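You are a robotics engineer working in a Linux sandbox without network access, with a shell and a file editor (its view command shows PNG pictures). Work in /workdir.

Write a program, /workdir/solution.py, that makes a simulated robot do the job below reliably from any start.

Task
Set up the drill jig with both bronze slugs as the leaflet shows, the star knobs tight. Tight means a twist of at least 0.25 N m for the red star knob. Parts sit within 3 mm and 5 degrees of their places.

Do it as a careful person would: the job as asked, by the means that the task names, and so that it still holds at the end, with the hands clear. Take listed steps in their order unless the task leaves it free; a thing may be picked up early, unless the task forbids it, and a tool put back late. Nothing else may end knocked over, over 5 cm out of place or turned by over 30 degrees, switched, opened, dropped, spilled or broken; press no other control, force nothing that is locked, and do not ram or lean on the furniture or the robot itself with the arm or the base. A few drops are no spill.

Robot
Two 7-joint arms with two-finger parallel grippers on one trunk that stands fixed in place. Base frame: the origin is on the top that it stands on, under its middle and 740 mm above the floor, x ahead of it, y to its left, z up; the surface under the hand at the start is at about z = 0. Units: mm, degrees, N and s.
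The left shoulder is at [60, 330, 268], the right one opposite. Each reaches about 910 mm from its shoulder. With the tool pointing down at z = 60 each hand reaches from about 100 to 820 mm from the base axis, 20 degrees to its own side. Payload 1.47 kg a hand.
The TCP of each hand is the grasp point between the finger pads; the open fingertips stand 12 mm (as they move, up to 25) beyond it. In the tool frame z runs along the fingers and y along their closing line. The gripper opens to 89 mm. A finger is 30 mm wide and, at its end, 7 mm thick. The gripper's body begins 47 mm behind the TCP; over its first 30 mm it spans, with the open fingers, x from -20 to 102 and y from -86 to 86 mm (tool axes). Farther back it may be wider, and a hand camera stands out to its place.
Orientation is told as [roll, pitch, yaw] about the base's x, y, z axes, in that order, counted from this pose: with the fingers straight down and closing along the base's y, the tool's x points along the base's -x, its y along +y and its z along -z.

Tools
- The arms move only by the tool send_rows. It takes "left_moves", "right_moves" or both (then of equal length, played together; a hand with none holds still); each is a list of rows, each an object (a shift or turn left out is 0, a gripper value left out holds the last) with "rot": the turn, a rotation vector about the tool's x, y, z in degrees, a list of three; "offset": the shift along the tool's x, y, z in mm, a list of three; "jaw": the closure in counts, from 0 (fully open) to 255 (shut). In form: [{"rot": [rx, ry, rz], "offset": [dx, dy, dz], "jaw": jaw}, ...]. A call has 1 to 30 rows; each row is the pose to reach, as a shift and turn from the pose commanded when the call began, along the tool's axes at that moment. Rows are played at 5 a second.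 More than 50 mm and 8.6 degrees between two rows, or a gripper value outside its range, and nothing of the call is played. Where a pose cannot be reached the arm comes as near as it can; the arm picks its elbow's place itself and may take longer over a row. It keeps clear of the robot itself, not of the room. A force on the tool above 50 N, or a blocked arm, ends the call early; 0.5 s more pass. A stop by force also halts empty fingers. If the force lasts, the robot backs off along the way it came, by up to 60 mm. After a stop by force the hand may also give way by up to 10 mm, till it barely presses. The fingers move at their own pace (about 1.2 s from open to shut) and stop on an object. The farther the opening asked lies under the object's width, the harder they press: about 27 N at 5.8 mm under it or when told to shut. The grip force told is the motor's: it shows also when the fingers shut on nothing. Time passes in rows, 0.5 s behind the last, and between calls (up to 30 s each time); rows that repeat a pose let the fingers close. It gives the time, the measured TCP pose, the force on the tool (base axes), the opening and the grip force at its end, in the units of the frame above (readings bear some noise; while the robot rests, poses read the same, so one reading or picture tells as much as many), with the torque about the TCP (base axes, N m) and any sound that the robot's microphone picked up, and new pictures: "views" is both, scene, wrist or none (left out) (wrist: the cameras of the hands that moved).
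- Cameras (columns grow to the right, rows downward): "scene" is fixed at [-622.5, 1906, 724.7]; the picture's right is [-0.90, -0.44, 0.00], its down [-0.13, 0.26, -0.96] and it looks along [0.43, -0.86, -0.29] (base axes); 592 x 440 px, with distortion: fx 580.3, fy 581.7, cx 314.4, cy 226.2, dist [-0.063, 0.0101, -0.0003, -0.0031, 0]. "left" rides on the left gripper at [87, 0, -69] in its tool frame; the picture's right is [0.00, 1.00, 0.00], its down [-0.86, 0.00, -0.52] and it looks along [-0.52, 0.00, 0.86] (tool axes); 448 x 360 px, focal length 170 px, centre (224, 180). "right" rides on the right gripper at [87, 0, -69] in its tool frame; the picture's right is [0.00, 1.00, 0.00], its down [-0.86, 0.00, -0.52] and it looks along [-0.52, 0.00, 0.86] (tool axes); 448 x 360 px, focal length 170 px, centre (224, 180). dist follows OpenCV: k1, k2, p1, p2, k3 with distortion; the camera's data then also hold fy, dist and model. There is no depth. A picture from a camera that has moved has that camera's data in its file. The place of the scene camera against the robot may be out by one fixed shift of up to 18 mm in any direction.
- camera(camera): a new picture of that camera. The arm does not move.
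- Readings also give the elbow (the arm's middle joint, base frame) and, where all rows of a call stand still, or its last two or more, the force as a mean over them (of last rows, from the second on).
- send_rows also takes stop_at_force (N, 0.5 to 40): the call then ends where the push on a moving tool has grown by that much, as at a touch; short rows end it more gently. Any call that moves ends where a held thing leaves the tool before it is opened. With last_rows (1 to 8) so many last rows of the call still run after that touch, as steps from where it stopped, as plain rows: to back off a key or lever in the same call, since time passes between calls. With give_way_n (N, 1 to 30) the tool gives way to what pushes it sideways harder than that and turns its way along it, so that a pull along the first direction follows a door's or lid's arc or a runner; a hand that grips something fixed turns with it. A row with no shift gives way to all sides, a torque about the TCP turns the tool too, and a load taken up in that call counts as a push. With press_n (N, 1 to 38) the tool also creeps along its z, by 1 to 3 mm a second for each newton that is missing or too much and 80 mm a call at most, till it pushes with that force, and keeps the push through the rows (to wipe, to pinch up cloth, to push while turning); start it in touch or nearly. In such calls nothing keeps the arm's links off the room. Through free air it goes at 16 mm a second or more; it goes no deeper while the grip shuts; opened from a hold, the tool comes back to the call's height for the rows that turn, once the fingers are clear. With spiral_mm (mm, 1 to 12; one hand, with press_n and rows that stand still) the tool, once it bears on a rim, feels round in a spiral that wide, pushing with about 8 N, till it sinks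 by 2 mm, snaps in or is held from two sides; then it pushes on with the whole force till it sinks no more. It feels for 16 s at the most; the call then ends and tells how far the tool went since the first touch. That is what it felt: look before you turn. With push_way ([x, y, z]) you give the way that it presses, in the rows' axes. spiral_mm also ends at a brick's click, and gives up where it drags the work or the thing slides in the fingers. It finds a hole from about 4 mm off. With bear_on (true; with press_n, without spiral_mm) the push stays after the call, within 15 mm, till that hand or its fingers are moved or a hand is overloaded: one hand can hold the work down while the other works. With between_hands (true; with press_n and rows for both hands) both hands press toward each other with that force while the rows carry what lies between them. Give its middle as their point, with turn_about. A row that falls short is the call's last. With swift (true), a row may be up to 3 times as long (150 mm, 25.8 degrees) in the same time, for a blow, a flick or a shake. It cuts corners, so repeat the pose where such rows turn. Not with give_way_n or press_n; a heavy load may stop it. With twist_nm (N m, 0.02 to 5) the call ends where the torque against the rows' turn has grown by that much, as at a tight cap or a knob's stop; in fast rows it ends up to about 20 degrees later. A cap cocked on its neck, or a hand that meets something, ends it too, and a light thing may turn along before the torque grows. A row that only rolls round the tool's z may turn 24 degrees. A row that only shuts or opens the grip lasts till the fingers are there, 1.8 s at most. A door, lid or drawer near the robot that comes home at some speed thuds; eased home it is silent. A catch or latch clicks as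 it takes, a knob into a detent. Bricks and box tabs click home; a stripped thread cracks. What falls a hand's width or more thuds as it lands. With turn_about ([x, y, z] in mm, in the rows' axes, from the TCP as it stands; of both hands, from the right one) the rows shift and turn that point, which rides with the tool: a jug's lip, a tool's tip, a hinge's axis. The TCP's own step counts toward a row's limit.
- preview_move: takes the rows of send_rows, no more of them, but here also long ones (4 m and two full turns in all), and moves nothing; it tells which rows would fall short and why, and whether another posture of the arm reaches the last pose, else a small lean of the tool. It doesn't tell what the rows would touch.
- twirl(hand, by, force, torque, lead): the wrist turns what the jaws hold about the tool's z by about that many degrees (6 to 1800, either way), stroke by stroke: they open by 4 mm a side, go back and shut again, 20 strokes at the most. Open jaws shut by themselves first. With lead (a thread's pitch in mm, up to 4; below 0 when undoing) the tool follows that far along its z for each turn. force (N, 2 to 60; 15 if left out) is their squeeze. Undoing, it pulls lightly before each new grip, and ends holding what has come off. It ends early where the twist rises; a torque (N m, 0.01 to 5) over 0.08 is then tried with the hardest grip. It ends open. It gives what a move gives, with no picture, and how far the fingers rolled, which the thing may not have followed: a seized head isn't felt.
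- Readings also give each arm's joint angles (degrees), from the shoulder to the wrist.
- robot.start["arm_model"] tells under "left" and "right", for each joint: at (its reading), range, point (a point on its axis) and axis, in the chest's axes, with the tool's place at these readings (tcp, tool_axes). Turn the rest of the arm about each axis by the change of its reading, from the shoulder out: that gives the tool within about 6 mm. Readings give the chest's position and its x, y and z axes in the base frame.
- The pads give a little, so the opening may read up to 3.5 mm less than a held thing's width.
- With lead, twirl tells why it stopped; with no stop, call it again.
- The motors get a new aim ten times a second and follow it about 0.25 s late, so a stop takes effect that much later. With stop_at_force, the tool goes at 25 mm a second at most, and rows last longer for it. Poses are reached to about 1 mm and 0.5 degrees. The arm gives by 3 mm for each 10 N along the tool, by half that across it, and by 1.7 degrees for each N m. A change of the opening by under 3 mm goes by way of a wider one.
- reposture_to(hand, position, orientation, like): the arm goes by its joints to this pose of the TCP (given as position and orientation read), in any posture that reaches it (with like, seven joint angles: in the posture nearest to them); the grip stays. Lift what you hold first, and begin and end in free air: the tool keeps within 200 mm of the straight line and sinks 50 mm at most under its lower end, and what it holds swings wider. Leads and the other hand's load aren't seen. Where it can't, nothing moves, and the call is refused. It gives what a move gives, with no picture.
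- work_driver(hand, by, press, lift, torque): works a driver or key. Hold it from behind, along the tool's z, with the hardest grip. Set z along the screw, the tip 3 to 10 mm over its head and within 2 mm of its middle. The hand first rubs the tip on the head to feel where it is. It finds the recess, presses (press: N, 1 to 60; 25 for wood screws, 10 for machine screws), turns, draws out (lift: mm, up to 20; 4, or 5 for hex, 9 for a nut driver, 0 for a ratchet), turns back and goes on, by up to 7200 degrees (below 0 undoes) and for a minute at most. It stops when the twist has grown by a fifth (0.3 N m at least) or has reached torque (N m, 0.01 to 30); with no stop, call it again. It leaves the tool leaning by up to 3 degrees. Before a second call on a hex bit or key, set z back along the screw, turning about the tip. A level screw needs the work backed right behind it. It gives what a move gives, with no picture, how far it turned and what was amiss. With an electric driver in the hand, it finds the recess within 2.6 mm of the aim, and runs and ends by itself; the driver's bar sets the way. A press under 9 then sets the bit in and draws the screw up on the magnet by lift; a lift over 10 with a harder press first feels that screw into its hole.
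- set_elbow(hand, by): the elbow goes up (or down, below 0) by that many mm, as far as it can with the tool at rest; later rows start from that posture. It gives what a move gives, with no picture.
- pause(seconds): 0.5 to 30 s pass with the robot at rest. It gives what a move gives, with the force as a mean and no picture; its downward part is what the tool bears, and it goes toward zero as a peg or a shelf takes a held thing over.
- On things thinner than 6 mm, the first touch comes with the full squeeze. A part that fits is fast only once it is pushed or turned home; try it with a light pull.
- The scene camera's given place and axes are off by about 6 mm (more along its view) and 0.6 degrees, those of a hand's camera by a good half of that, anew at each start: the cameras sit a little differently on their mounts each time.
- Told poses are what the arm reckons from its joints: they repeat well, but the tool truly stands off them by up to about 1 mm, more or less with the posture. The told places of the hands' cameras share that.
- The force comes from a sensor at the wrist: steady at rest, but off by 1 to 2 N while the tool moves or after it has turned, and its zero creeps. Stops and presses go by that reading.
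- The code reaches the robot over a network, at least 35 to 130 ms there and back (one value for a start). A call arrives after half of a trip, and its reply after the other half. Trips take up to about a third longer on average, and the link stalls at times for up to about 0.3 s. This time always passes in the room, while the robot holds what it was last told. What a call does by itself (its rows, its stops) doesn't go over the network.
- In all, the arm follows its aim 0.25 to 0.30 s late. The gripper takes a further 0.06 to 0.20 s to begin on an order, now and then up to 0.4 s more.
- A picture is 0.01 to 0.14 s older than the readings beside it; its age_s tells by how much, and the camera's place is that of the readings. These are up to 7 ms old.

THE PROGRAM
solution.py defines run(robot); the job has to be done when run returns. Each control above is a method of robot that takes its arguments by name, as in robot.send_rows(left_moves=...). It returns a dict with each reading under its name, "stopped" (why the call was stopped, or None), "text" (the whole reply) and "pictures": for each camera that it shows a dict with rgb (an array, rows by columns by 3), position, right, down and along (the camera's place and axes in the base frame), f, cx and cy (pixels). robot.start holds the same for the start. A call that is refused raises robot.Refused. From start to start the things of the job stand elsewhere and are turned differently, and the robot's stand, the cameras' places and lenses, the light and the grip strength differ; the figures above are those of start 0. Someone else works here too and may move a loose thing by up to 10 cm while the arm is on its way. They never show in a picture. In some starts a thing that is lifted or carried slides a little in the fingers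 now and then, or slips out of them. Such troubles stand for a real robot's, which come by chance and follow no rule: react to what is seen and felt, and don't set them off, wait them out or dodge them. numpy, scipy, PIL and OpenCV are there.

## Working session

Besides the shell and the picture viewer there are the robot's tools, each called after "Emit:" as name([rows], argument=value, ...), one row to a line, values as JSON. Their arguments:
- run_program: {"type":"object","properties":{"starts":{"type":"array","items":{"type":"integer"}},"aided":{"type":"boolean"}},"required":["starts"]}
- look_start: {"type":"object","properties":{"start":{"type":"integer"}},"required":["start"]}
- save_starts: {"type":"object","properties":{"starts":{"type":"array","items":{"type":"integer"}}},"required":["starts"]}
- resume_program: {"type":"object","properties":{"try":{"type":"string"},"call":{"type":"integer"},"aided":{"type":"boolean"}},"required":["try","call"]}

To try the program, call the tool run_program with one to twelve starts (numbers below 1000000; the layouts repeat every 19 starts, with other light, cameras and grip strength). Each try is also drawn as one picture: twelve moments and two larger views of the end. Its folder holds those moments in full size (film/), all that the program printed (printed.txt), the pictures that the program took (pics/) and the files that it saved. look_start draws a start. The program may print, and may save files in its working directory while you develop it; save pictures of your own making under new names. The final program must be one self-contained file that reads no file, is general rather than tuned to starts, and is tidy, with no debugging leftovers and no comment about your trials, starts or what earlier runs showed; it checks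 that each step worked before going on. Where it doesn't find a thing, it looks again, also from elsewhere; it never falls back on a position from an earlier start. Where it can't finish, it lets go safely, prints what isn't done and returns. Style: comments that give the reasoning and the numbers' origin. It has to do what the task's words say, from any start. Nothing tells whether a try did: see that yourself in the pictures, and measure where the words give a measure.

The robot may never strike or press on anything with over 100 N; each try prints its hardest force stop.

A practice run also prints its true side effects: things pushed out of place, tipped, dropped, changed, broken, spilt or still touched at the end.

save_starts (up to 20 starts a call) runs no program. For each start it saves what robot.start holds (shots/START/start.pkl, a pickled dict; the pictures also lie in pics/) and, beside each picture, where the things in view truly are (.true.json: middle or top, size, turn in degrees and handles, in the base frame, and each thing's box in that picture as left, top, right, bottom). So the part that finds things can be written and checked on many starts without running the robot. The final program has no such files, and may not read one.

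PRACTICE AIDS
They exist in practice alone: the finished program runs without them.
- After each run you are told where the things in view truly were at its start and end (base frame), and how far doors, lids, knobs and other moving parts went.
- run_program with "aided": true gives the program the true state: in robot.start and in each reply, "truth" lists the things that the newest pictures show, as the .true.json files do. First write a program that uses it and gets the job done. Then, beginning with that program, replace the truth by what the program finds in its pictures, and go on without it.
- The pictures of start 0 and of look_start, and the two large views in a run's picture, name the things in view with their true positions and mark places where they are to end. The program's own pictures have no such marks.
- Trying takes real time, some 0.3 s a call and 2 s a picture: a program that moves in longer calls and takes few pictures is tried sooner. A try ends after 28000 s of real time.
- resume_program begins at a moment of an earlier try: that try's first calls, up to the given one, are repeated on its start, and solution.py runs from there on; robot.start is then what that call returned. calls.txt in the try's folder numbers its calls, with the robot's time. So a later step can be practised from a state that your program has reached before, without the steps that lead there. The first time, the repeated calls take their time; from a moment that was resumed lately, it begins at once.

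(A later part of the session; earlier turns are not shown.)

```bash
cd /workdir; cat src/10_head.py src/20_shapes.py
```

```text
"""Sets up the drill jig as its leaflet shows.

The leaflet's steps: rest pillars and seat rings, slugs, leaves, drill guides, washers, star knobs.
The program finds the jig, calibrates the hand cameras on it and surveys the bench. For each part
it then looks closely, stands the part up if it has tipped over, picks it, checks it in the hand,
feels it into its place and checks it there. Units are mm, degrees and N.
"""
import contextlib
import functools
import itertools

import cv2
import numpy as np
from scipy import ndimage
from scipy.spatial.transform import Rotation

UP = np.array([0., 0., 1.])
TOOL_DOWN = np.diag([-1., 1., -1.])     # the tool's axes at orientation [0, 0, 0]
SIDES = ('left', 'right')


# ---------------------------------------------------------------------------- poses

def turn(vector):
    """Rotation matrix of a rotation vector in degrees."""
    return Rotation.from_rotvec(vector, degrees=True).as_matrix()


def turn_of(R):
    return Rotation.from_matrix(R).as_rotvec(degrees=True)


def tool_axes(orientation):
    return Rotation.from_euler('xyz', orientation, degrees=True).as_matrix() @ TOOL_DOWN


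def orientation_of(R):
    return Rotation.from_matrix(R @ TOOL_DOWN).as_euler('xyz', degrees=True)


def unit(v):
    return v / (np.linalg.norm(v, axis=-1, keepdims=True) + 1e-12)


def angle_between(a, b):
    return np.degrees(np.arccos(np.clip(unit(a) @ unit(b), -1, 1)))


def heading(v):
    return np.degrees(np.arctan2(v[..., 1], v[..., 0]))


def level(degrees):
    """The level unit vector with this heading."""
    return np.array([np.cos(np.radians(degrees)), np.sin(np.radians(degrees)), 0.])


class Pose:
    """A position p and axes R (as columns)."""

    def __init__(self, p, R=np.eye(3)):
        self.p, self.R = np.array(p, float), np.array(R, float)

    def __matmul__(self, other):
        return Pose(self.outer(other.p), self.R @ other.R)

    def inverse(self):
        return Pose(-self.p @ self.R, self.R.T)

    def outer(self, points):
        return np.asarray(points) @ self.R.T + self.p

    def inner(self, points):
        return (np.asarray(points) - self.p) @ self.R

    def shifted(self, by):
        return Pose(self.p + by, self.R)

    def at_height(self, z):
        return Pose([self.p[0], self.p[1], z], self.R)

    def flattened(self):
        return Pose([*self.p[:2], 0], turn(heading(self.R[:, 0]) * UP))

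    def nudged(self, step):
        """Shifted by step[:3] and turned about its own origin by step[3:]."""
        return Pose(self.p + step[:3], turn(step[3:]) @ self.R)

    def step_to(self, other):
        return np.concatenate([other.p - self.p, turn_of(other.R @ self.R.T)])

    @property
    def axis(self):
        return self.R[:, 2]

    @property
    def tilt(self):
        return angle_between(self.axis, UP)


ORIGIN = Pose([0, 0, 0])


class Trouble(Exception):
    """A step did not go as planned; the job looks again and tries anew."""


# ---------------------------------------------------------------------------- shapes

def circle(radius, x=0., y=0.):
    """Points about 2 mm apart, counter-clockwise."""
    a = np.linspace(0, 2 * np.pi, max(16, int(np.pi * radius)), endpoint=False)
    return np.stack([x + radius * np.cos(a), y + radius * np.sin(a)], 1)


def rectangle(half_x, half_y, x=0., y=0., corner=0.5):
    a = np.radians(np.arange(0, 360, 0.5) + 0.25)
    way = np.stack([np.cos(a), np.sin(a)], 1)
    rim = np.sign(way) * [half_x - corner, half_y - corner] + corner * way
    rim = np.vstack([rim, rim[:1]])
    run = np.concatenate([[0], np.cumsum(np.linalg.norm(np.diff(rim, axis=0), axis=1))])
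    at = np.linspace(0, run[-1], int(run[-1] / 2), endpoint=False)
    return np.stack([x + np.interp(at, run, rim[:, 0]), y + np.interp(at, run, rim[:, 1])], 1)


def star(tip, notch):
    a = np.radians(np.arange(0, 360, 5.))
    radius = (tip + notch) / 2 + (tip - notch) / 2 * np.cos(6 * a)
    return np.stack([radius * np.cos(a), radius * np.sin(a)], 1)


def raised(outline, z):
    return np.column_stack([outline, np.full(len(outline), float(z))])


def raster(xs, ys, z):
    return np.stack(np.meshgrid(xs, ys, [float(z)], indexing='ij'), -1)[:, :, 0]


def rim_edges(outline, z):
    """An outline at height z as edge samples: rows of point and tangent."""
    tangent = unit(np.roll(outline, -1, 0) - np.roll(outline, 1, 0))
    return np.hstack([raised(outline, z), raised(tangent, 0)])


class Shape:
    """A stack of prisms, each (height, outline, [(x, radius) of its bores]), from the bottom up.

    The origin is half way up the axis.
    """

    def __init__(self, name, material, layers):
        self.name, self.material = name, material
        self.height = sum(layer[0] for layer in layers)
        levels = np.cumsum([0] + [layer[0] for layer in layers]) - self.height / 2
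        self.layers = [(levels[i], levels[i + 1], outline, bores)
                       for i, (_, outline, bores) in enumerate(layers)]
        self.radius = max(np.linalg.norm(layer[1], axis=1).max() for layer in layers)
        widest = [layer for layer in self.layers if np.linalg.norm(layer[2], axis=1).max() > self.radius - 0.1]
        self.widest = np.array([widest[0][0], widest[-1][1]])       # the span that fingers grip
        self.reach = np.hypot(self.radius, self.height / 2)
        rims = {}
        for low, high, outline, bores in self.layers:
            for z, rim in itertools.product((low, high), [outline] + [circle(r, x) for x, r in bores]):
                # A rim that two layers share lies in a smooth wall and shows no edge.
                if rims.pop((z, rim.tobytes()), None) is None:
                    rims[z, rim.tobytes()] = rim_edges(rim, z)
        self.rims = np.vstack(list(rims.values()))
        self.skin = np.vstack([raised(outline[::2], z) for low, high, outline, _ in self.layers
                               for z in np.linspace(low, high, 2 + int((high - low) / 6))])

    def contains(self, points, grow=0.):
        x, y, z = np.moveaxis(points, -1, 0)
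        radius, bearing = np.hypot(x, y), np.arctan2(y, x)
        inside = np.zeros(x.shape, bool)
        for low, high, outline, bores in self.layers:
            wall = np.interp(bearing, np.arctan2(outline[:, 1], outline[:, 0]),
                             np.linalg.norm(outline, axis=1), period=2 * np.pi)
            here = (z >= low) & (z <= high) & (radius < wall + grow)
            for at, r in bores:
                here &= np.hypot(x - at, y) > r - grow
            inside |= here
        return inside

    def hides(self, points, eye):
        """Which of these points the shape hides from the eye (all in the shape's frame)."""
        way = unit(eye - points)
        nearest = -np.sum(points * way, 1, keepdims=True)
        first = np.maximum(0.8, nearest - self.reach)
        steps = first + (nearest + self.reach - first).clip(0) * np.linspace(0, 1, 20) ** 1.6
        return self.contains(points[:, None] + steps[..., None] * way[:, None], -0.3).any(1)

    def edges(self, eye):
        """The rims, and the lines where walls curve out of sight, that show from the eye."""
        edges = [self.rims]
        for low, high, outline, _ in self.layers:
            side, ray = np.roll(outline, -1, 0) - outline, eye[:2] - outline
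            facing = side[:, 1] * ray[:, 0] - side[:, 0] * ray[:, 1] > 0
            for x, y in outline[facing != np.roll(facing, 1)]:
                edges.append([[x, y, z, 0, 0, 1] for z in np.arange(low + 1.5, high - 0.9, 2)])
        edges = np.vstack(edges)
        return edges[~self.hides(edges[:, :3], eye)]

    def lowest(self, R):
        """How far the shape reaches below its origin when it is turned by R."""
        return -(self.skin @ R[2]).min()


# The kit's sizes, measured in calibrated close-up pictures; chamfers make the radii a little small.
PILLAR = Shape('rest pillar', 'pale', [(11, circle(4.6), []), (36, circle(9), []), (15, circle(3.7), [])])
RING = Shape('seat ring', 'pale', [(12, circle(20.7), [(0, 4.5)]), (10, circle(20.7), [(0, 15.5)])])
SLUG = Shape('slug', 'bronze', [(36, circle(14.5), [])])
LEAF = Shape('jig leaf', 'blue', [(12, rectangle(55, 14, corner=4), [(-37, 6.9), (5, 3.9), (41, 3.9)])])
GUIDE = Shape('drill guide', 'black', [(10.4, circle(6.6), [(0, 5.5)]), (11.6, circle(10.5), [(0, 5.5)])])
WASHER = Shape('washer', 'brass', [(5, circle(11.8), [(0, 4.7)])])
KNOB = Shape('star knob', 'red', [(10.4, circle(8.5), [(0, 3.8)]), (12.6, star(18.6, 15.5), [(0, 3.8)])])
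STUD = Shape('stud', 'pale', [(65, circle(4), [])])
BASE = Shape('jig base', 'pale', [(20, rectangle(65, 100, corner=3), [])])

# All work is planned in the jig's frame: on the bench under the middle of the jig's base, with x
# away from its yellow label. The base sits in corner stops on the kit board, so the board, its
# holders and the leaflet behind it have their places in that frame too.
BOARD_TOP, BASE_TOP, STUD_TOP = 8., 28., 93.
STATIONS = (-50., 50.)                  # y of the two clamps
POCKET_X, STUD_X, HOLE_X, LABEL_X = -34., 8., 44., -53.5
LABEL_SIZE = np.array([15., 46.])
BASE_EDGES = np.vstack([rim_edges(outline, BASE_TOP) for outline in (
    [rectangle(65, 100, corner=3), rectangle(*LABEL_SIZE / 2, LABEL_X)]
    + [circle(21.8, POCKET_X, y) for y in STATIONS] + [circle(5.5, HOLE_X, y) for y in STATIONS]
    + [circle(4.9, x, y) for x in (-53, 53) for y in (-88, 88)])])
STUDS = [(STUD, Pose([STUD_X, y, STUD_TOP - STUD.height / 2])) for y in STATIONS]
PEGS = np.array([(-155., y, 15.) for y in (-175, 175)])     # the shoulders that washers are kept on
NESTS = np.array([(-90., y, 20.) for y in (-245, -175, 175, 245)])
HOLDERS = ([(rectangle(4, 23, x, y), 15.) for x in (-15, 55) for y in (-255, 255)]
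           + [(circle(11.5, x, y), z) for x, y, z in NESTS] + [(circle(6, x, y), z + 6) for x, y, z in PEGS]
           + [(rectangle(14, 14, x, y), 18.) for x in (-59, 59) for y in (-94, 94)])
LEAFLET_X, LEAFLET_HALF, LEAFLET_TOP = 128., 214., 268.     # it leans back by 30 degrees

# The leaflet's steps in their order, with the x and the height of each part's middle when it is home.
STEPS = {PILLAR: (HOLE_X, 48.), RING: (POCKET_X, 27.), SLUG: (POCKET_X, 46.), LEAF: (STUD_X - 5, 70.),
         GUIDE: (POCKET_X, 76.6), WASHER: (STUD_X, 78.5), KNOB: (STUD_X, 92.5)}
# How far above its home a part reaches the rim of its hole or the tip of the stud.
ENTRY = {PILLAR: 11., RING: 12., SLUG: 10., LEAF: 29., GUIDE: 10.4, WASHER: 17., KNOB: 12.}
HELD_DOWN_BY = {PILLAR: LEAF, RING: SLUG, SLUG: LEAF, LEAF: WASHER, WASHER: KNOB}
THREAD_START, PITCH = 7.5, 1.25         # a knob rests on the M8 thread this far above its home


def home_of(shape, station):
    return Pose([STEPS[shape][0], station, STEPS[shape][1]])


def is_home(shape, pose, station, above=0.):
    """Within the task's 3 mm and 5 degrees, less what a picture may be off."""
    x, y, z = pose.p - home_of(shape, station).p
    askew = abs(heading(pose.R[:, 0])) if shape is LEAF else 0
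    return np.hypot(x, y) < 2.5 and -3 < z < 2.2 + above and max(pose.tilt, askew) < 4


def ground_height(points):
    """The height of the bench, the board or the jig's base under these points."""
    x, y = points[..., 0], points[..., 1]
    return np.select([(np.abs(x) < 65) & (np.abs(y) < 100), (np.abs(x + 40) < 160) & (np.abs(y) < 400)],
                     [BASE_TOP, BOARD_TOP], 0.)


# ---------------------------------------------------------------------------- the gripper

BODY_BACK = 47.                         # from the TCP back to the gripper's body
FINGER_HALF = 15.
# A finger's thickness against the distance from its tip; the linkage flares out behind it.
FINGER_PROFILE = np.array([(0, 7.5), (16, 7.5), (18, 12), (38, 12), (44, 17), (62, 33), (73, 42)])
CAMERA_AT = np.array([87., 0., -69.])


def tip_reach(width):
    """How far the fingertips stand beyond the TCP: each finger swings on a 55 mm link."""
    return np.sqrt(55 ** 2 - (width / 2 - 9) ** 2) - 30


def jaw_for(width):
    return int(round(np.clip(255 * (1 - width / 89), 0, 255)))


def box_points(x, y, z, step):
    """Points on the faces of a box with these (low, high) spans."""
    axes = [np.linspace(*span, 2 + int((span[1] - span[0]) / step)) for span in (x, y, z)]
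    points = np.stack(np.meshgrid(*axes), -1).reshape(-1, 3)
    return points[np.isclose(points[..., None], [x, y, z]).any((1, 2))]


def hand_points(narrow, wide):
    """The hand's skin in the tool's frame, for fingers that move between two openings."""
    tip, parts = tip_reach(narrow), []
    for (front, _), (back, thick) in zip(FINGER_PROFILE, FINGER_PROFILE[1:]):
        finger = box_points((-FINGER_HALF, FINGER_HALF), (narrow / 2, wide / 2 + thick), (tip - back, tip - front),
                            5 if front == 0 else 9)
        parts += [finger, finger * [1, -1, 1]]
    # The body, the camera on its bracket, the box opposite it, the housing and the wrist, with 3 mm to spare.
    half = max(70, wide / 2 + 45)
    parts += [box_points((-23, 23), (-half, half), (-80, 3 - BODY_BACK), 9),
              box_points((23, 105), (-28, 28), (-130, 3 - BODY_BACK), 11),
              box_points((-57, -30), (-26, 26), (-118, -76), 12),
              box_points((-40, 40), (-58, 58), (-150, -80), 14)]
    parts += [raised(circle(46)[::8], z) for z in range(-290, -150, 25)]
    return np.vstack(parts)
```

```bash
cd /workdir; cat src/70_plan.py
```

```text
# ---------------------------------------------------------------------------- planning grips

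# How far above a part's bottom the fingertips go, to clear what the part is set into.
GRIP_HEIGHT = {PILLAR: 25, RING: 14, SLUG: 18, LEAF: 2, GUIDE: 12, WASHER: 0.7, KNOB: 12}
# The turns about its axis at which a part can be gripped: a knob on its flats, a leaf on its sides.
GRIP_SPINS = {LEAF: (0, 180), KNOB: range(0, 360, 60)}
# The tool's lean. Below -35 degrees the camera meets the ground before the fingers, above 67 the box opposite it.
SLANTS = (-30, -23, -15, 0, 15, 30, 45, 60, 67)


def spun(degrees):
    return Pose([0, 0, 0], turn(degrees * UP))


def pitched(degrees):
    return Pose([0, 0, 0], turn([0, degrees, 0]))


def width_across(shape, R):
    """The opening at which the pads meet the shape, for tool axes R in the shape's frame."""
    return np.ptp(np.vstack([layer[2] for layer in shape.layers]) @ R[:2, 1])


def narrowest(shape):
    return min(width_across(shape, turn(spin * UP)) for spin in range(0, 180, 5))


def as_lump(part):
    """The part as an upright prism round its outline from above, to be pinched at half height."""
    points = part.shape.skin @ part.pose.R.T
    corners = cv2.convexHull(np.float32(points[:, :2]))[:, 0]
    sides = zip(corners, np.roll(corners, -1, 0))
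    outline = np.vstack([np.linspace(a, b, 1 + int(np.linalg.norm(b - a) / 2), endpoint=False) for a, b in sides])
    height = max(2 * part.shape.lowest(part.pose.R), 6.2)
    rest = (height - 6) / 2, 0.98 * outline, []
    return Part(Shape(part.shape.name, None, [rest, (6, outline, []), rest]), Pose(part.pose.p), 1)


class Plan:
    """A way to pick a part up, and where to put it down if it can't go home in that grip."""

    def __init__(self, merit, arm, part, grip, gap, aside=None):
        self.merit, self.arm, self.aside = merit, arm, aside
        self.pick, self.width = part.pose @ grip, width_across(part.shape, grip.R)
        self.narrowest = narrowest(part.shape)
        self.opening = self.width + 2 * gap
        self.before = arm.approach(self.pick)


def room_to_pick(arm, part, grips, gap, relief):
    width = width_across(part.shape, grips[0].R)
    picks = [part.pose @ grip for grip in grips]
    room, q = arm.room(picks + [arm.approach(pick) for pick in picks], hand_points(width, width + 2 * gap), relief)
    return np.minimum(*np.split(room, 2)), q[:len(picks)]


def ease(room, q):
    """The merit of a pose: room round the hand, and joints well within their travel."""
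    strain = np.maximum(0, np.abs(q - [0, 0, 0, 115, 0, 65, 0]) - [999, 999, 999, 50, 60, 50, 130]).sum(1)
    return np.where(room > 0, 4 * np.log2(np.maximum(room, 1)) - strain / 8, -np.inf)


def seat_for(arm, shape, home, grip, relief, roll):
    """The best way to hold a part at its home in this grip: its merit and the part's pose.

    A round part may be turned at will; the wrist should then stay near the given roll.
    """
    width = width_across(shape, grip.R)
    homes = [home @ spun(spin) for spin in ((0,) if shape is LEAF else range(0, 360, 15))]
    room, q = arm.room([each @ grip for each in homes], hand_points(width, width + 10), relief)
    # A knob is turned to and fro afterwards, so there the wrist starts in the middle of its travel.
    merit = ease(room, q) - (np.abs(q[:, 6]) / 10 if shape is KNOB else np.abs(q[:, 6] - roll) / 90)
    return merit.max(), homes[merit.argmax()]


def direct_plan(arm, part, home, relief):
    """The best grip along the part's axis in which this arm can take it home, or None."""
    shape, best = part.shape, None
    if part.pose.tilt > 35:
        return None
    for gap, higher in itertools.product((7, 3.5), (0, 0.8, 2, 4, 6)):
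        tips = GRIP_HEIGHT[shape] + higher - shape.height / 2
        if tips > shape.widest[1] - 2.2 or (best and best.merit > 12 - 0.8 * higher - (7 - gap)):
            continue
        grips = [Pose([along, 0, tips + tip_reach(width_across(shape, R))], R)
                 for spin in GRIP_SPINS.get(shape, range(0, 360, 15)) for R in [turn(spin * UP) @ TOOL_DOWN]
                 for along in ((0, -12, 12, -24, 24) if shape is LEAF else (0,))]
        room, q = room_to_pick(arm, part, grips, gap, relief)
        merits = ease(room, q) - 0.8 * higher - (7 - gap) - np.abs(q[:, 6]) / 120 - [abs(g.p[0]) / 6 for g in grips]
        for k in np.argsort(-merits)[:10 if shape is LEAF else 1]:
            if merits[k] > (best.merit if best else -np.inf) and seat_for(arm, shape, home, grips[k], relief, 0)[0] > -np.inf:
                best = Plan(merits[k], arm, part, grips[k], gap)
    return best


@functools.cache
def slanted_grip(shape, width, pitch, slant, goal, clearance, overhang):
    """Where the pads hold a part best if it is picked at one pitch and put down at another.

    The part's y is the closing line. At the pick the fingertips keep their clearance from the ground
    and pass the part's middle by no more than overhang. Returns the merit, the grip, and how far the
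    part has to fall in the end because a fingertip reaches the ground first; or None.
    """
    R = turn([0, slant - pitch, 0]) @ TOOL_DOWN
    across, along = R[:, 0], R[:, 2]
    span = np.arange(-30., 30.1)
    tips = raster(span, span, 0).reshape(-1, 3)[:, [0, 2, 1]]
    corners = tips[:, None] + FINGER_HALF * np.array([across, -across])
    at_pick, at_goal = ((corners @ up[2]).min(1) + shape.lowest(up) for up in (pitched(pitch).R, pitched(goal).R))
    fall = np.maximum(0, 1.5 - at_goal)
    # The pads touch a round part along a line. Their outer 1.5 mm are left for errors.
    line = np.arange(shape.widest[0] + 0.5, shape.widest[1])[:, None] * UP
    sideways, deep = (line - tips[:, None]) @ across, (tips[:, None] - line) @ along
    touching = (np.abs(sideways) < FINGER_HALF - 1.5) & (deep > 1.5) & (deep < 32)
    length = touching.sum(1)
    inset = (touching * np.minimum(np.minimum(deep, FINGER_HALF - np.abs(sideways)), 8)).sum(1) / np.maximum(length, 1)
    lever = np.abs(touching @ line[:, 2]) / np.maximum(length, 1)
    under_palm = tips @ along - (shape.skin @ along).min() < tip_reach(width) + BODY_BACK - 6
    beyond = (corners @ pitched(pitch).R[0] * np.sign(along @ pitched(pitch).R[0])).max(1)
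    usable = (at_pick > clearance) & (beyond < overhang) & (fall <= (12 if goal else 0)) & (length >= 4) & under_palm
    merit = np.where(usable, 0.6 * np.minimum(length, 16) + inset - 0.4 * fall - 0.15 * lever, -np.inf)
    k = merit.argmax()
    return (merit[k], Pose(tips[k] - tip_reach(width) * along, R), fall[k]) if usable[k] else None


def free_spots(arm, part, relief):
    """Level, open places near a part where it can stand and be picked up again with ease."""
    spots = raster(np.arange(-330., 100, 25), np.arange(-350., 351, 25), 0).reshape(-1, 3)
    spots[:, 2] = ground_height(spots)
    rim = spots[:, None] + raised(circle(part.shape.reach + 8), 0)
    reach = np.linalg.norm((spots - arm.shoulder)[:, :2], axis=1)
    usable = ((ground_height(rim) == spots[:, 2:]).all(1) & (spots[:, 2] < BASE_TOP) & (reach > 260) & (reach < 620)
              & (relief.under(spots, 100) < 120))
    open_to = [relief.under(rim, margin).max(1) <= spots[:, 2] + 0.1 for margin in (12, 30)]
    cost = np.linalg.norm(spots - part.pose.p, axis=1) + 150 * ~open_to[1]
    spots = [spots[k] for k in np.argsort(cost) if usable[k] and open_to[0][k]][:60]
    hands = [arm.downward(spot + 30 * UP, roll) for spot in spots for roll in (-90, 0, 90)]
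    room = arm.room(hands, hand_points(20, 50), relief)[0].reshape(-1, 3) if spots else ()
    return [spot for spot, each in zip(spots, room) if np.count_nonzero(each) > 1][:40]


def spot_for(arm, part, grip, goal, fall, relief):
    """The best tool pose to put a part down at this pitch, with its merit."""
    shape, width, lying = part.shape, width_across(part.shape, grip.R), pitched(goal)
    places = [Pose(spot + (shape.lowest(lying.R) + fall) * UP) @ spun(spin) @ lying
              for spot in free_spots(arm, part, relief) for spin in range(0, 360, 30)]
    if places:
        room, q = arm.room([place @ grip for place in places], hand_points(width, width + 14), relief)
        merit = ease(room, q) - np.abs(q[:, 6]) / 120 - np.arange(len(places)) / 100
        for k in np.argsort(-merit)[:min(25, np.count_nonzero(room))]:
            # A part that is left lying has to lie so that it can be stood up next.
            if not is_lying(shape, lying) or relay_grips(arm, Part(shape, places[k].shifted(-fall * UP), 1), relief, True):
                return merit[k], places[k] @ grip
    return -np.inf, None


def is_lying(shape, pose):
    return 30 < pose.tilt < 150 and shape is not LEAF


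def relay_grips(arm, part, relief, turning):
    """The slanted grips in which this arm can take the part, the best first.

    With turning the part is to be stood up; as the hand can lean about 100 degrees in all, a part
    that is upside down is laid down first. Without, it is only fetched out of a tight corner.
    """
    shape, options = part.shape, []
    level_line = heading(part.pose.R.T @ np.cross(UP, part.pose.axis))
    spins = (level_line - 90, level_line + 90) if is_lying(shape, part.pose) else GRIP_SPINS.get(shape, range(0, 360, 15))
    # The gap beside each pad, the fingertips' clearance and their overhang: in the open, between other
    # parts, beside the board's edge, and beside a column with the fingertips under or outside its collar.
    to_collar = round(np.linalg.norm(arm.spoke(part.pose.p)) - COLLAR_RADIUS)
    styles = [(7, 1.5, 99), (4, 1.5, 99), (7, 4, 99), (7, 9.5, 99)]
    for gap, clearance, overhang in styles + [(4, 1.5, to_collar - off) for off in (17, 24) if to_collar < 60]:
        choices = []
        for spin in spins:
            R = (part.pose @ spun(spin)).R
            pitch = round(np.degrees(np.arctan2(-R[2, 0], R[2, 2])))
            width = round(width_across(shape, turn(spin * UP)))
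            if width + 2 * gap > OPEN:
                continue
            goals = (pitch,) if not turning else (0,) if abs(pitch) < 135 else (-90, 90)
            for slant, goal in itertools.product(SLANTS, goals):
                final = (slant + goal - pitch + 180) % 360 - 180
                if -36 < final < 69 and (found := slanted_grip(shape, width, pitch, slant, goal, clearance, overhang)):
                    merit, grip, fall = found
                    merit -= (abs(slant) + abs(final)) / 30 + width / 3
                    choices.append((merit, spun(spin) @ grip, (grip, goal, fall)))
        if choices:
            room, q = room_to_pick(arm, part, [grip for _, grip, _ in choices], gap, relief)
            options += [(merit + extra - (7 - gap) / 2, gap, grip, landing)
                        for (merit, grip, landing), extra in zip(choices, ease(room, q)) if extra > -np.inf]
    return sorted(options, key=lambda option: -option[0])


def relay_plan(arm, part, relief, turning):
    """The best slanted grip in which this arm can put the part down in the open, or None."""
    best, tried = None, []
    for merit, gap, grip, landing in relay_grips(arm, part, relief, turning):
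        if landing not in tried and len(tried) < 4:
            tried.append(landing)
            extra, aside = spot_for(arm, part, *landing, relief)
            if merit + extra > (best.merit if best else -np.inf):
                best = Plan(merit + extra, arm, part, grip, gap, aside)
    return best


def best_plan(arms, part, home, bench):
    """The best way to take the part home, or else to bring it a step nearer to that; or None.

    The first arm is preferred a little. Without a home, the part is only to be moved aside.
    """
    reliefs = {arm: bench.relief(arm.side, part) for arm in arms}
    ways = [lambda arm: home and direct_plan(arm, part, home, reliefs[arm]),
            lambda arm: relay_plan(arm, part, reliefs[arm], True),
            lambda arm: relay_plan(arm, part, reliefs[arm], False),
            lambda arm: relay_plan(arm, as_lump(part), reliefs[arm], False)]
    for way in ways:
        plans = [plan for plan in map(way, arms) if plan]
        if plans:
            return max(plans, key=lambda plan: plan.merit + 1.5 * (plan.arm is arms[0]))
    return None


def viewpoints(arm, point, relief, height=0):
    """Two tool poses from which the camera sees a point from nearby, about at right angles."""
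    poses = [Pose([*(point + back * R[:, 0])[:2], max(point[2] + 95, 115) + height + up], R)
             for yaw in range(0, 360, 20) for R in [turn(yaw * UP) @ TOOL_DOWN]
             for back in (-60, 0, 55, 110) for up in (0, 45)]
    skin = hand_points(OPEN, OPEN)
    room, q = arm.room(poses, skin, relief)
    eyes = np.array([pose.outer(CAMERA_AT) for pose in poses])
    sight = point + np.linspace(0.15, 0.9, 30)[:, None, None] * (eyes - point)
    usable = ((room >= 8) & (arm.overhead(*stacked(poses), skin, relief, 8) < 1)
              & (sight[..., 2] > relief.under(sight, 8)).all(0))
    rays = unit(eyes - point)
    # The camera sees best along its own axis, 31 degrees off the vertical, where nothing glares.
    cost = (np.linalg.norm(eyes - point, axis=1) + 2 * np.abs(np.degrees(np.arccos(rays[:, 2])) - 29)
            + 0.15 * np.abs(q[:, 6] - arm.joints[6]) + np.where(usable, 0, np.inf))
    apart = np.degrees(np.arccos(np.clip(rays @ rays.T, -1, 1)))
    pairs = cost[:, None] + cost + 8 * np.maximum(0, 38 - apart) + 0.2 * np.abs(q[:, 6, None] - q[:, 6])
    if not np.isfinite(pairs.min()):
        return []
    return [poses[k] for k in sorted(np.unravel_index(pairs.argmin(), pairs.shape), key=lambda k: cost[k])]
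```

```bash
cd /workdir; cat src/80_job.py
```

```text
# ---------------------------------------------------------------------------- the job

TORQUE = 0.4                            # N m, well over the 0.25 that count as tight
AT_HOME = 0.5                           # a part in its place fits at 0.65 or better, one beside it at 0.55 or worse
ATTEMPTS = 30                           # for each step of the leaflet, relays and searches included
# The rows of a survey, each the tool's x and yaw. A part that one survey misses gets other views in the next.
SURVEYS = [((-170, 90), (40, -90)), ((-280, -90), (-90, -90), (70, 90)), ((-230, 60), (-30, 120), (60, -130))]


class Job:
    def __init__(self, robot):
        self.robot = robot
        self.arms = [Arm(robot, side) for side in SIDES]
        self.shoulders = {arm.side: arm.shoulder for arm in self.arms}
        self.workers = []               # the calibrated arms, the one that is at work first
        self.bench = None
        self.surveys = itertools.cycle(SURVEYS)
        self.doubts = []                # (shape, point) where a close look did not bear a part out

    def relief(self, arm):
        return self.bench.relief(arm.side, arm.load)

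    def take_turn(self, arm):
        """Only one arm is over the bench at a time."""
        for other in self.arms:
            if other is not arm:
                other.park(self.relief(other))
        self.workers.sort(key=lambda worker: worker is not arm)

    def views_from(self, arm, poses):
        """Pictures from as many of these poses as the arm can take."""
        self.take_turn(arm)
        arm.grip(OPEN)
        views, relief = [], self.relief(arm)
        for pose in poses:
            try:
                arm.travel(pose, relief)
                views.append(arm.look())
            except Trouble as trouble:
                print(f'A view was left out: {trouble}.')
        return views

    # ------------------------------------------------------------------------ finding things

    def locate_jig(self):
        jig = find_jig([arm.view() for arm in self.arms])
        unknown = Relief(np.full(Relief.CELLS.shape[:2], LEAFLET_TOP), [])
        for arm, bearing, roll in itertools.product(self.arms, (0, 40, -40), (120, -120, 0)):
            if jig is None:
                with contextlib.suppress(Trouble):
                    arm.travel(arm.downward(arm.shoulder + 350 * level(bearing), roll), unknown)
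                    jig = find_jig([arm.look()])
        if jig is None:
            raise Trouble('the jig was not found')
        return jig

    def commission(self, arm):
        """Calibrates an arm and its camera on the jig."""
        for turned, raised_by in ((0, 0), (20, 30), (-20, 15)):
            views = self.views_from(arm, [arm.downward((z + raised_by) * UP, roll + turned)
                                          for roll, z in ((-135, 130), (-45, 170), (45, 130), (135, 170))])
            jig, mount, support = calibrate(views, ORIGIN)
            if support > 0.45:
                arm.mount, arm.tint = mount, board_tint(views, jig)
                arm.set_frame(arm.frame @ jig)
                self.workers.insert(0, arm)
                return

    def survey(self, arm, team, rows):
        """This arm's share of the views along the board."""
        poses = []
        for k, (x, yaw) in enumerate(rows):
            for y in np.arange(-420., 421, 105)[::(-1) ** k] + np.copysign(30, yaw):
                point = np.array([x, y, 150.])
                if arm is min(team, key=lambda each: np.linalg.norm(point - each.shoulder)):
                    spoke = (point - arm.shoulder) * [1, 1, 0]
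                    point += unit(spoke) * max(0, 260 - np.linalg.norm(spoke))      # the elbow folds no tighter
                    poses.append(Pose(point, turn(yaw * UP) @ TOOL_DOWN))
        return self.views_from(arm, poses)

    def get_ready(self):
        jig = self.locate_jig()
        self.bench = Bench(jig, self.shoulders)
        for arm in self.arms:
            arm.set_frame(jig)
        team, rows, views = [arm for arm in self.arms if np.linalg.norm(arm.shoulder) < 640], next(self.surveys), []
        for arm in team:
            self.commission(arm)
            views += self.survey(arm, team, rows) if arm in self.workers else []
        if not self.workers:
            raise Trouble('no camera could be calibrated on the jig')
        self.bench = Bench(self.workers[0].frame, self.shoulders)
        for shape in STEPS:
            self.enter(find_parts(shape, views, *SURVEYED, self.bench), 0.25)

    def trust(self, shape, point):
        return 0.75 ** sum(other is shape and np.linalg.norm((at - point)[:2]) < 15 for other, at in self.doubts)

    def enter(self, fits, needed):
        """Enters the surest new parts among these fits, up to the kit's two of a kind."""
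        before = len(self.bench.parts)
        for sureness, fit in sorted(((fit.sureness * self.trust(fit.shape, fit.pose.p), fit) for fit in fits),
                                    key=lambda each: -each[0]):
            lacking = sum(part.shape is fit.shape for part in self.bench.parts) < len(STATIONS)
            if lacking and sureness >= needed and not self.bench.knows(fit):
                self.bench.parts.append(Part(fit.shape, fit.pose, sureness))
        return len(self.bench.parts) > before

    def search(self, shape):
        rows = next(self.surveys)
        views = [view for arm in list(self.workers) for view in self.survey(arm, self.workers, rows)]
        # Colour can't tell a pale part from the jig's base, so there each spot is tried.
        hints = raster(np.arange(-55., 56, 22), np.arange(-88., 89, 22), 0).reshape(-1, 3) if shape.material == 'pale' else ()
        if not self.enter(find_parts(shape, views, *SURVEYED, self.bench, hints), 0.18):
            raise Trouble(f'no loose {shape.name} was seen')

    def views_of(self, arm, point, height=0):
        return self.views_from(arm, viewpoints(arm, point, self.relief(arm), height))

    def inspect(self, arm, part):
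        """Measures a part from close by. If it has gone, looks round for it and raises Trouble."""
        shape, point = part.shape, part.pose.p
        views = self.views_of(arm, point)
        for other in self.workers[1:]:
            views = views or self.views_of(other, point)
        if not views:
            raise Trouble(f'no camera got a view of the {shape.name}')
        self.bench.parts.remove(part)
        fits = [fit for fit in find_parts(shape, views, point - 40, point + 40, self.bench, [point])
                if np.linalg.norm((fit.pose.p - point)[:2]) < 30 and not self.bench.knows(fit)]
        for station in self.bench.free_stations(shape, point):
            if np.linalg.norm((home_of(shape, station).p - point)[:2]) < 45:
                fit = fit_at_home(shape, home_of(shape, station), views, self.bench.built())
                if fit.sureness > AT_HOME and not (fits and clearly_better(fits[0], fit)):
                    fits.insert(0, fit)
        # True parts score at least this from close by, and the slim, pale pillars least.
        if fits and fits[0].sureness >= (0.33 if shape is PILLAR else 0.43) * self.trust(shape, point):
            part.put(fits[0].pose)
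            self.bench.parts.append(part)
            return
        self.doubts.append((shape, point))
        # Someone may have moved it by up to 10 cm, and a part that fell may have rolled.
        for higher in (None, 90):
            views += self.views_of(self.workers[0], point, higher) if higher else []
            if self.enter(find_parts(shape, views, point - 170, point + 170, self.bench), 0.4):
                break
        raise Trouble(f'the {shape.name} is not where it was')

    # ------------------------------------------------------------------------ handling parts

    def grasp(self, part, plan):
        arm = plan.arm
        self.take_turn(arm)
        arm.grip(plan.opening)
        arm.travel(plan.before, self.relief(arm))
        if arm.line(plan.before, plan.pick, touch=TOUCH) and np.linalg.norm(arm.pose.p - plan.pick.p) > 2.5:
            if part.setbacks:
                arm.missed.append(plan.pick)
            raise Trouble(f'the fingers met something on their way to the {part.shape.name}')
        arm.grip(0)
        # The pads give by up to 3.5 mm; a knob that is caught across its lobes is 4 mm wider.
        if not plan.narrowest - 4 < arm.width < plan.width + 5:
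            width = arm.width
            arm.grip(plan.opening)
            raise Trouble(f'the fingers shut at {width:.0f} mm instead of on the {part.shape.name}')
        arm.load, arm.held, arm.held_width = part, plan.pick.inverse() @ part.pose, arm.width

    def lift(self, plan):
        # The heaviest part weighs 2 N; whatever holds back harder is not loose.
        if plan.arm.line(plan.before, touch=3 * TOUCH):
            plan.arm.line(plan.pick)
            plan.arm.release(plan.opening)
            raise Trouble('the part does not come free')

    def let_go(self, arm, pose):
        """Lowers the held part until it bears on something, near the tool pose given, and leaves it."""
        part = arm.load
        if not arm.line(pose.shifted(8 * UP), touch=TOUCH):
            arm.line(pose.shifted(-UP), touch=TOUCH, pace=2)
        at = arm.pose @ arm.held
        part.put(at.at_height(ground_height(at.p) + part.shape.lowest(at.R)))
        arm.release(arm.width + 14)
        arm.line(arm.approach(arm.pose))
        arm.rise(self.relief(arm))

    def put_down(self, arm, pose):
        arm.travel(pose, self.relief(arm))
        self.let_go(arm, pose)

    def feel_in(self, arm, seat):
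        """Lowers the held part onto its seat by touch; returns how much too high it ends."""
        shape, goal = arm.load.shape, seat @ arm.held.inverse()
        entry = ENTRY[shape] + home_of(shape, 0).p[2] - seat.p[2]
        arm.line(goal.at_height(arm.pose.p[2]))
        touched = arm.line(goal.shifted((entry + 5) * UP), touch=TOUCH)
        for spirals_left in (2, 1, 0):
            if not touched:
                arm.line(goal.shifted(-1.5 * UP), touch=TOUCH, pace=2)
            high = (arm.pose @ arm.held).p[2] - seat.p[2]
            if high < 2 or high > entry + 12 or not spirals_left:
                return high
            arm.rows([STILL] * 3, press_n=10, spiral_mm=4, push_way=(-UP @ arm.pose.R).tolist())
            goal, touched = arm.pose.at_height(goal.p[2]), False

    def insert(self, arm, station):
        shape, relief = arm.load.shape, self.relief(arm)
        on_thread = THREAD_START * (shape is KNOB) * UP
        merit, seat = seat_for(arm, shape, home_of(shape, station), arm.held.inverse(), relief, arm.joints[6])
        if merit == -np.inf:
            raise Trouble(f'the hand has no room to set the {shape.name}')
        arm.travel(seat @ arm.held.inverse(), relief)
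        for attempt in range(3):
            view = arm.look()
            fit = fit_in_hand(shape, arm.held, arm.view(in_hand=True))
            if fit.support > 0.3:
                arm.held = fit.pose
            if angle_between(arm.held.axis, -UP) > 12:
                raise Trouble(f'the {shape.name} has swung in the fingers')
            home = sight_home(shape, station, view, arm.mount, self.bench)
            high = self.feel_in(arm, Pose(home.p + on_thread, home.R @ seat.R))
            # A part that is well inside its hole may only have slid in the fingers; the picture will tell.
            if high < 2 or (attempt and high < min(ENTRY[shape] - on_thread[2] - 4, 8)):
                return
            arm.rise(relief)
        raise Trouble(f'the {shape.name} does not go in')

    def tighten(self, arm):
        """Screws the gripped knob down until it resists with the set torque."""
        arm.load = None
        # The hand follows the thread; the fingertips have to stay above the drill guide's head.
        floor = STEPS[GUIDE][1] + GUIDE.height / 2 + 3.5
        while arm.pose.p[2] - tip_reach(arm.held_width) > floor:
            before = arm.pose.p[2]
            stopped = arm.call('twirl', hand=arm.side, by=1800, force=15, torque=TORQUE, lead=PITCH)
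            if stopped and 'rose to the torque' in stopped:
                return
            if arm.pose.p[2] > before - 0.5:
                break
        raise Trouble('the star knob is not tight yet')

    def confirm(self, arm, part, station):
        """Looks at a part that was just set, and books it if it is home."""
        home = home_of(part.shape, station)
        part.put(home)
        arm.rise(self.relief(arm))
        arm.grip(OPEN)
        fit = fit_at_home(part.shape, home, [arm.look()], self.bench.built())
        part.put(fit.pose)
        if fit.sureness < AT_HOME + 0.12 or self.bench.station_of(part) is None:     # one view proves less than two
            part.put(home)
            self.inspect(arm, part)
        part.station = self.bench.station_of(part)
        if part.station is None:
            raise Trouble(f'the {part.shape.name} does not sit right')
        print(f'The {part.shape.name} at the {"left" if part.station > 0 else "right"} station is set.')

    def make_room(self, part):
        """Moves a neighbour away from a part that the fingers can't get at."""
        distance = {other: np.linalg.norm(other.pose.p - part.pose.p) for other in self.bench.parts
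                    if other is not part and other.station is None}
        for other in sorted(distance, key=distance.get):
            plan = distance[other] < part.shape.reach + other.shape.reach + 25 and best_plan(self.workers, other, None, self.bench)
            if plan:
                self.inspect(plan.arm, other)
                plan = best_plan(self.workers, other, None, self.bench) or plan
                self.grasp(other, plan)
                self.lift(plan)
                return self.put_down(plan.arm, plan.aside)
        # Next time every way is tried again, even those that pass close by a column.
        self.bench.map_obstacles(BARE_COLUMN_RADIUS)
        for arm in self.workers:
            arm.missed.clear()
        raise Trouble(f'the fingers can\'t get at the {part.shape.name}')

    def advance(self, part):
        """Takes a loose part home, or a step nearer to that."""
        shape = part.shape
        station = self.bench.free_stations(shape, part.pose.p)[0]
        plan = best_plan(self.workers, part, home_of(shape, station), self.bench)
        self.inspect(plan.arm if plan else min(self.workers, key=lambda arm: np.linalg.norm(arm.shoulder - part.pose.p)), part)
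        seated = self.bench.station_of(part, ENTRY[KNOB] - 2 if shape is KNOB else 0)
        if seated is not None and shape is not KNOB:
            return self.confirm(self.workers[0], part, seated)
        station = self.bench.free_stations(shape, part.pose.p)[0]
        plan = best_plan(self.workers, part, home_of(shape, station), self.bench)
        if plan is None:
            return self.make_room(part)
        arm = plan.arm
        self.grasp(part, plan)
        if seated is None:
            self.lift(plan)
            if plan.aside:
                return self.put_down(arm, plan.aside)
            self.insert(arm, station)
        part.put(arm.pose @ arm.held)
        if shape is KNOB:
            self.tighten(arm)
        else:
            arm.release(arm.width + 10)
        self.confirm(arm, part, station)

    def recover(self):
        """Frees the hands after a setback: what they hold goes onto the bench, and they go up."""
        for arm, last_resort in itertools.product(self.workers, (False, False, True)):
            with contextlib.suppress(Trouble):
                if arm.load and last_resort:
                    at = arm.pose @ arm.held
                    self.let_go(arm, arm.pose.shifted(UP * (ground_height(at.p) + arm.load.shape.lowest(at.R) - at.p[2])))
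                elif arm.load:
                    arm.rise(self.relief(arm))
                    if pose := spot_for(arm, arm.load, arm.held.inverse(), 0, 0, self.relief(arm))[1]:
                        self.put_down(arm, pose)
        for arm in self.workers:
            with contextlib.suppress(Trouble):
                arm.rise(self.relief(arm))

    def review(self):
        """A mishap may have knocked other parts out; those no longer seen at home count as loose."""
        views = self.views_of(self.workers[0], 60 * UP, 10) if self.bench.exposed() else []
        for part in self.bench.exposed() if views else ():
            others = [(shape, pose) for shape, pose in self.bench.built() if pose is not part.pose]
            fit = fit_at_home(part.shape, home_of(part.shape, part.station), views, others)
            if part.shape is not KNOB and (fit.sureness < AT_HOME or not is_home(part.shape, fit.pose, part.station)):
                part.station = None

    def next_shape(self):
        return next((shape for shape in STEPS if len(self.bench.placed(shape)) < len(STATIONS)), None)

    def assemble(self):
        attempts = dict.fromkeys(STEPS, ATTEMPTS)
        while shape := self.next_shape():
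            part = next(iter(self.bench.loose(shape)), None)
            attempts[shape] -= 1 if part else 3             # a whole survey is worth three attempts
            if attempts[shape] < 0:
                raise Trouble(f'a {shape.name} could not be set')
            try:
                self.advance(part) if part else self.search(shape)
                if not self.next_shape():
                    self.review()
            except Trouble as trouble:
                print(f'Setback: {trouble}.')
                at_jig = part and np.linalg.norm(self.workers[0].pose.p[:2]) < 150 and part in self.bench.parts
                if part:
                    part.setbacks += 1
                self.recover()
                if at_jig:
                    with contextlib.suppress(Trouble):
                        self.review()

    def finish(self):
        if self.bench:
            self.recover()
            for arm in self.arms:
                with contextlib.suppress(Trouble):
                    arm.park(self.relief(arm))
        lacking = {shape.name: len(STATIONS) - (len(self.bench.placed(shape)) if self.bench else 0) for shape in STEPS}
        if any(lacking.values()):
            print('Not done:', ', '.join(f'{count} x {name}' for name, count in lacking.items() if count))
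        else:
            print('The jig is set up and both star knobs are tight.')


def run(robot):
    job = Job(robot)
    try:
        job.get_ready()
        job.assemble()
    except Trouble as trouble:
        print(f'Giving up: {trouble}.')
    finally:
        job.finish()
```

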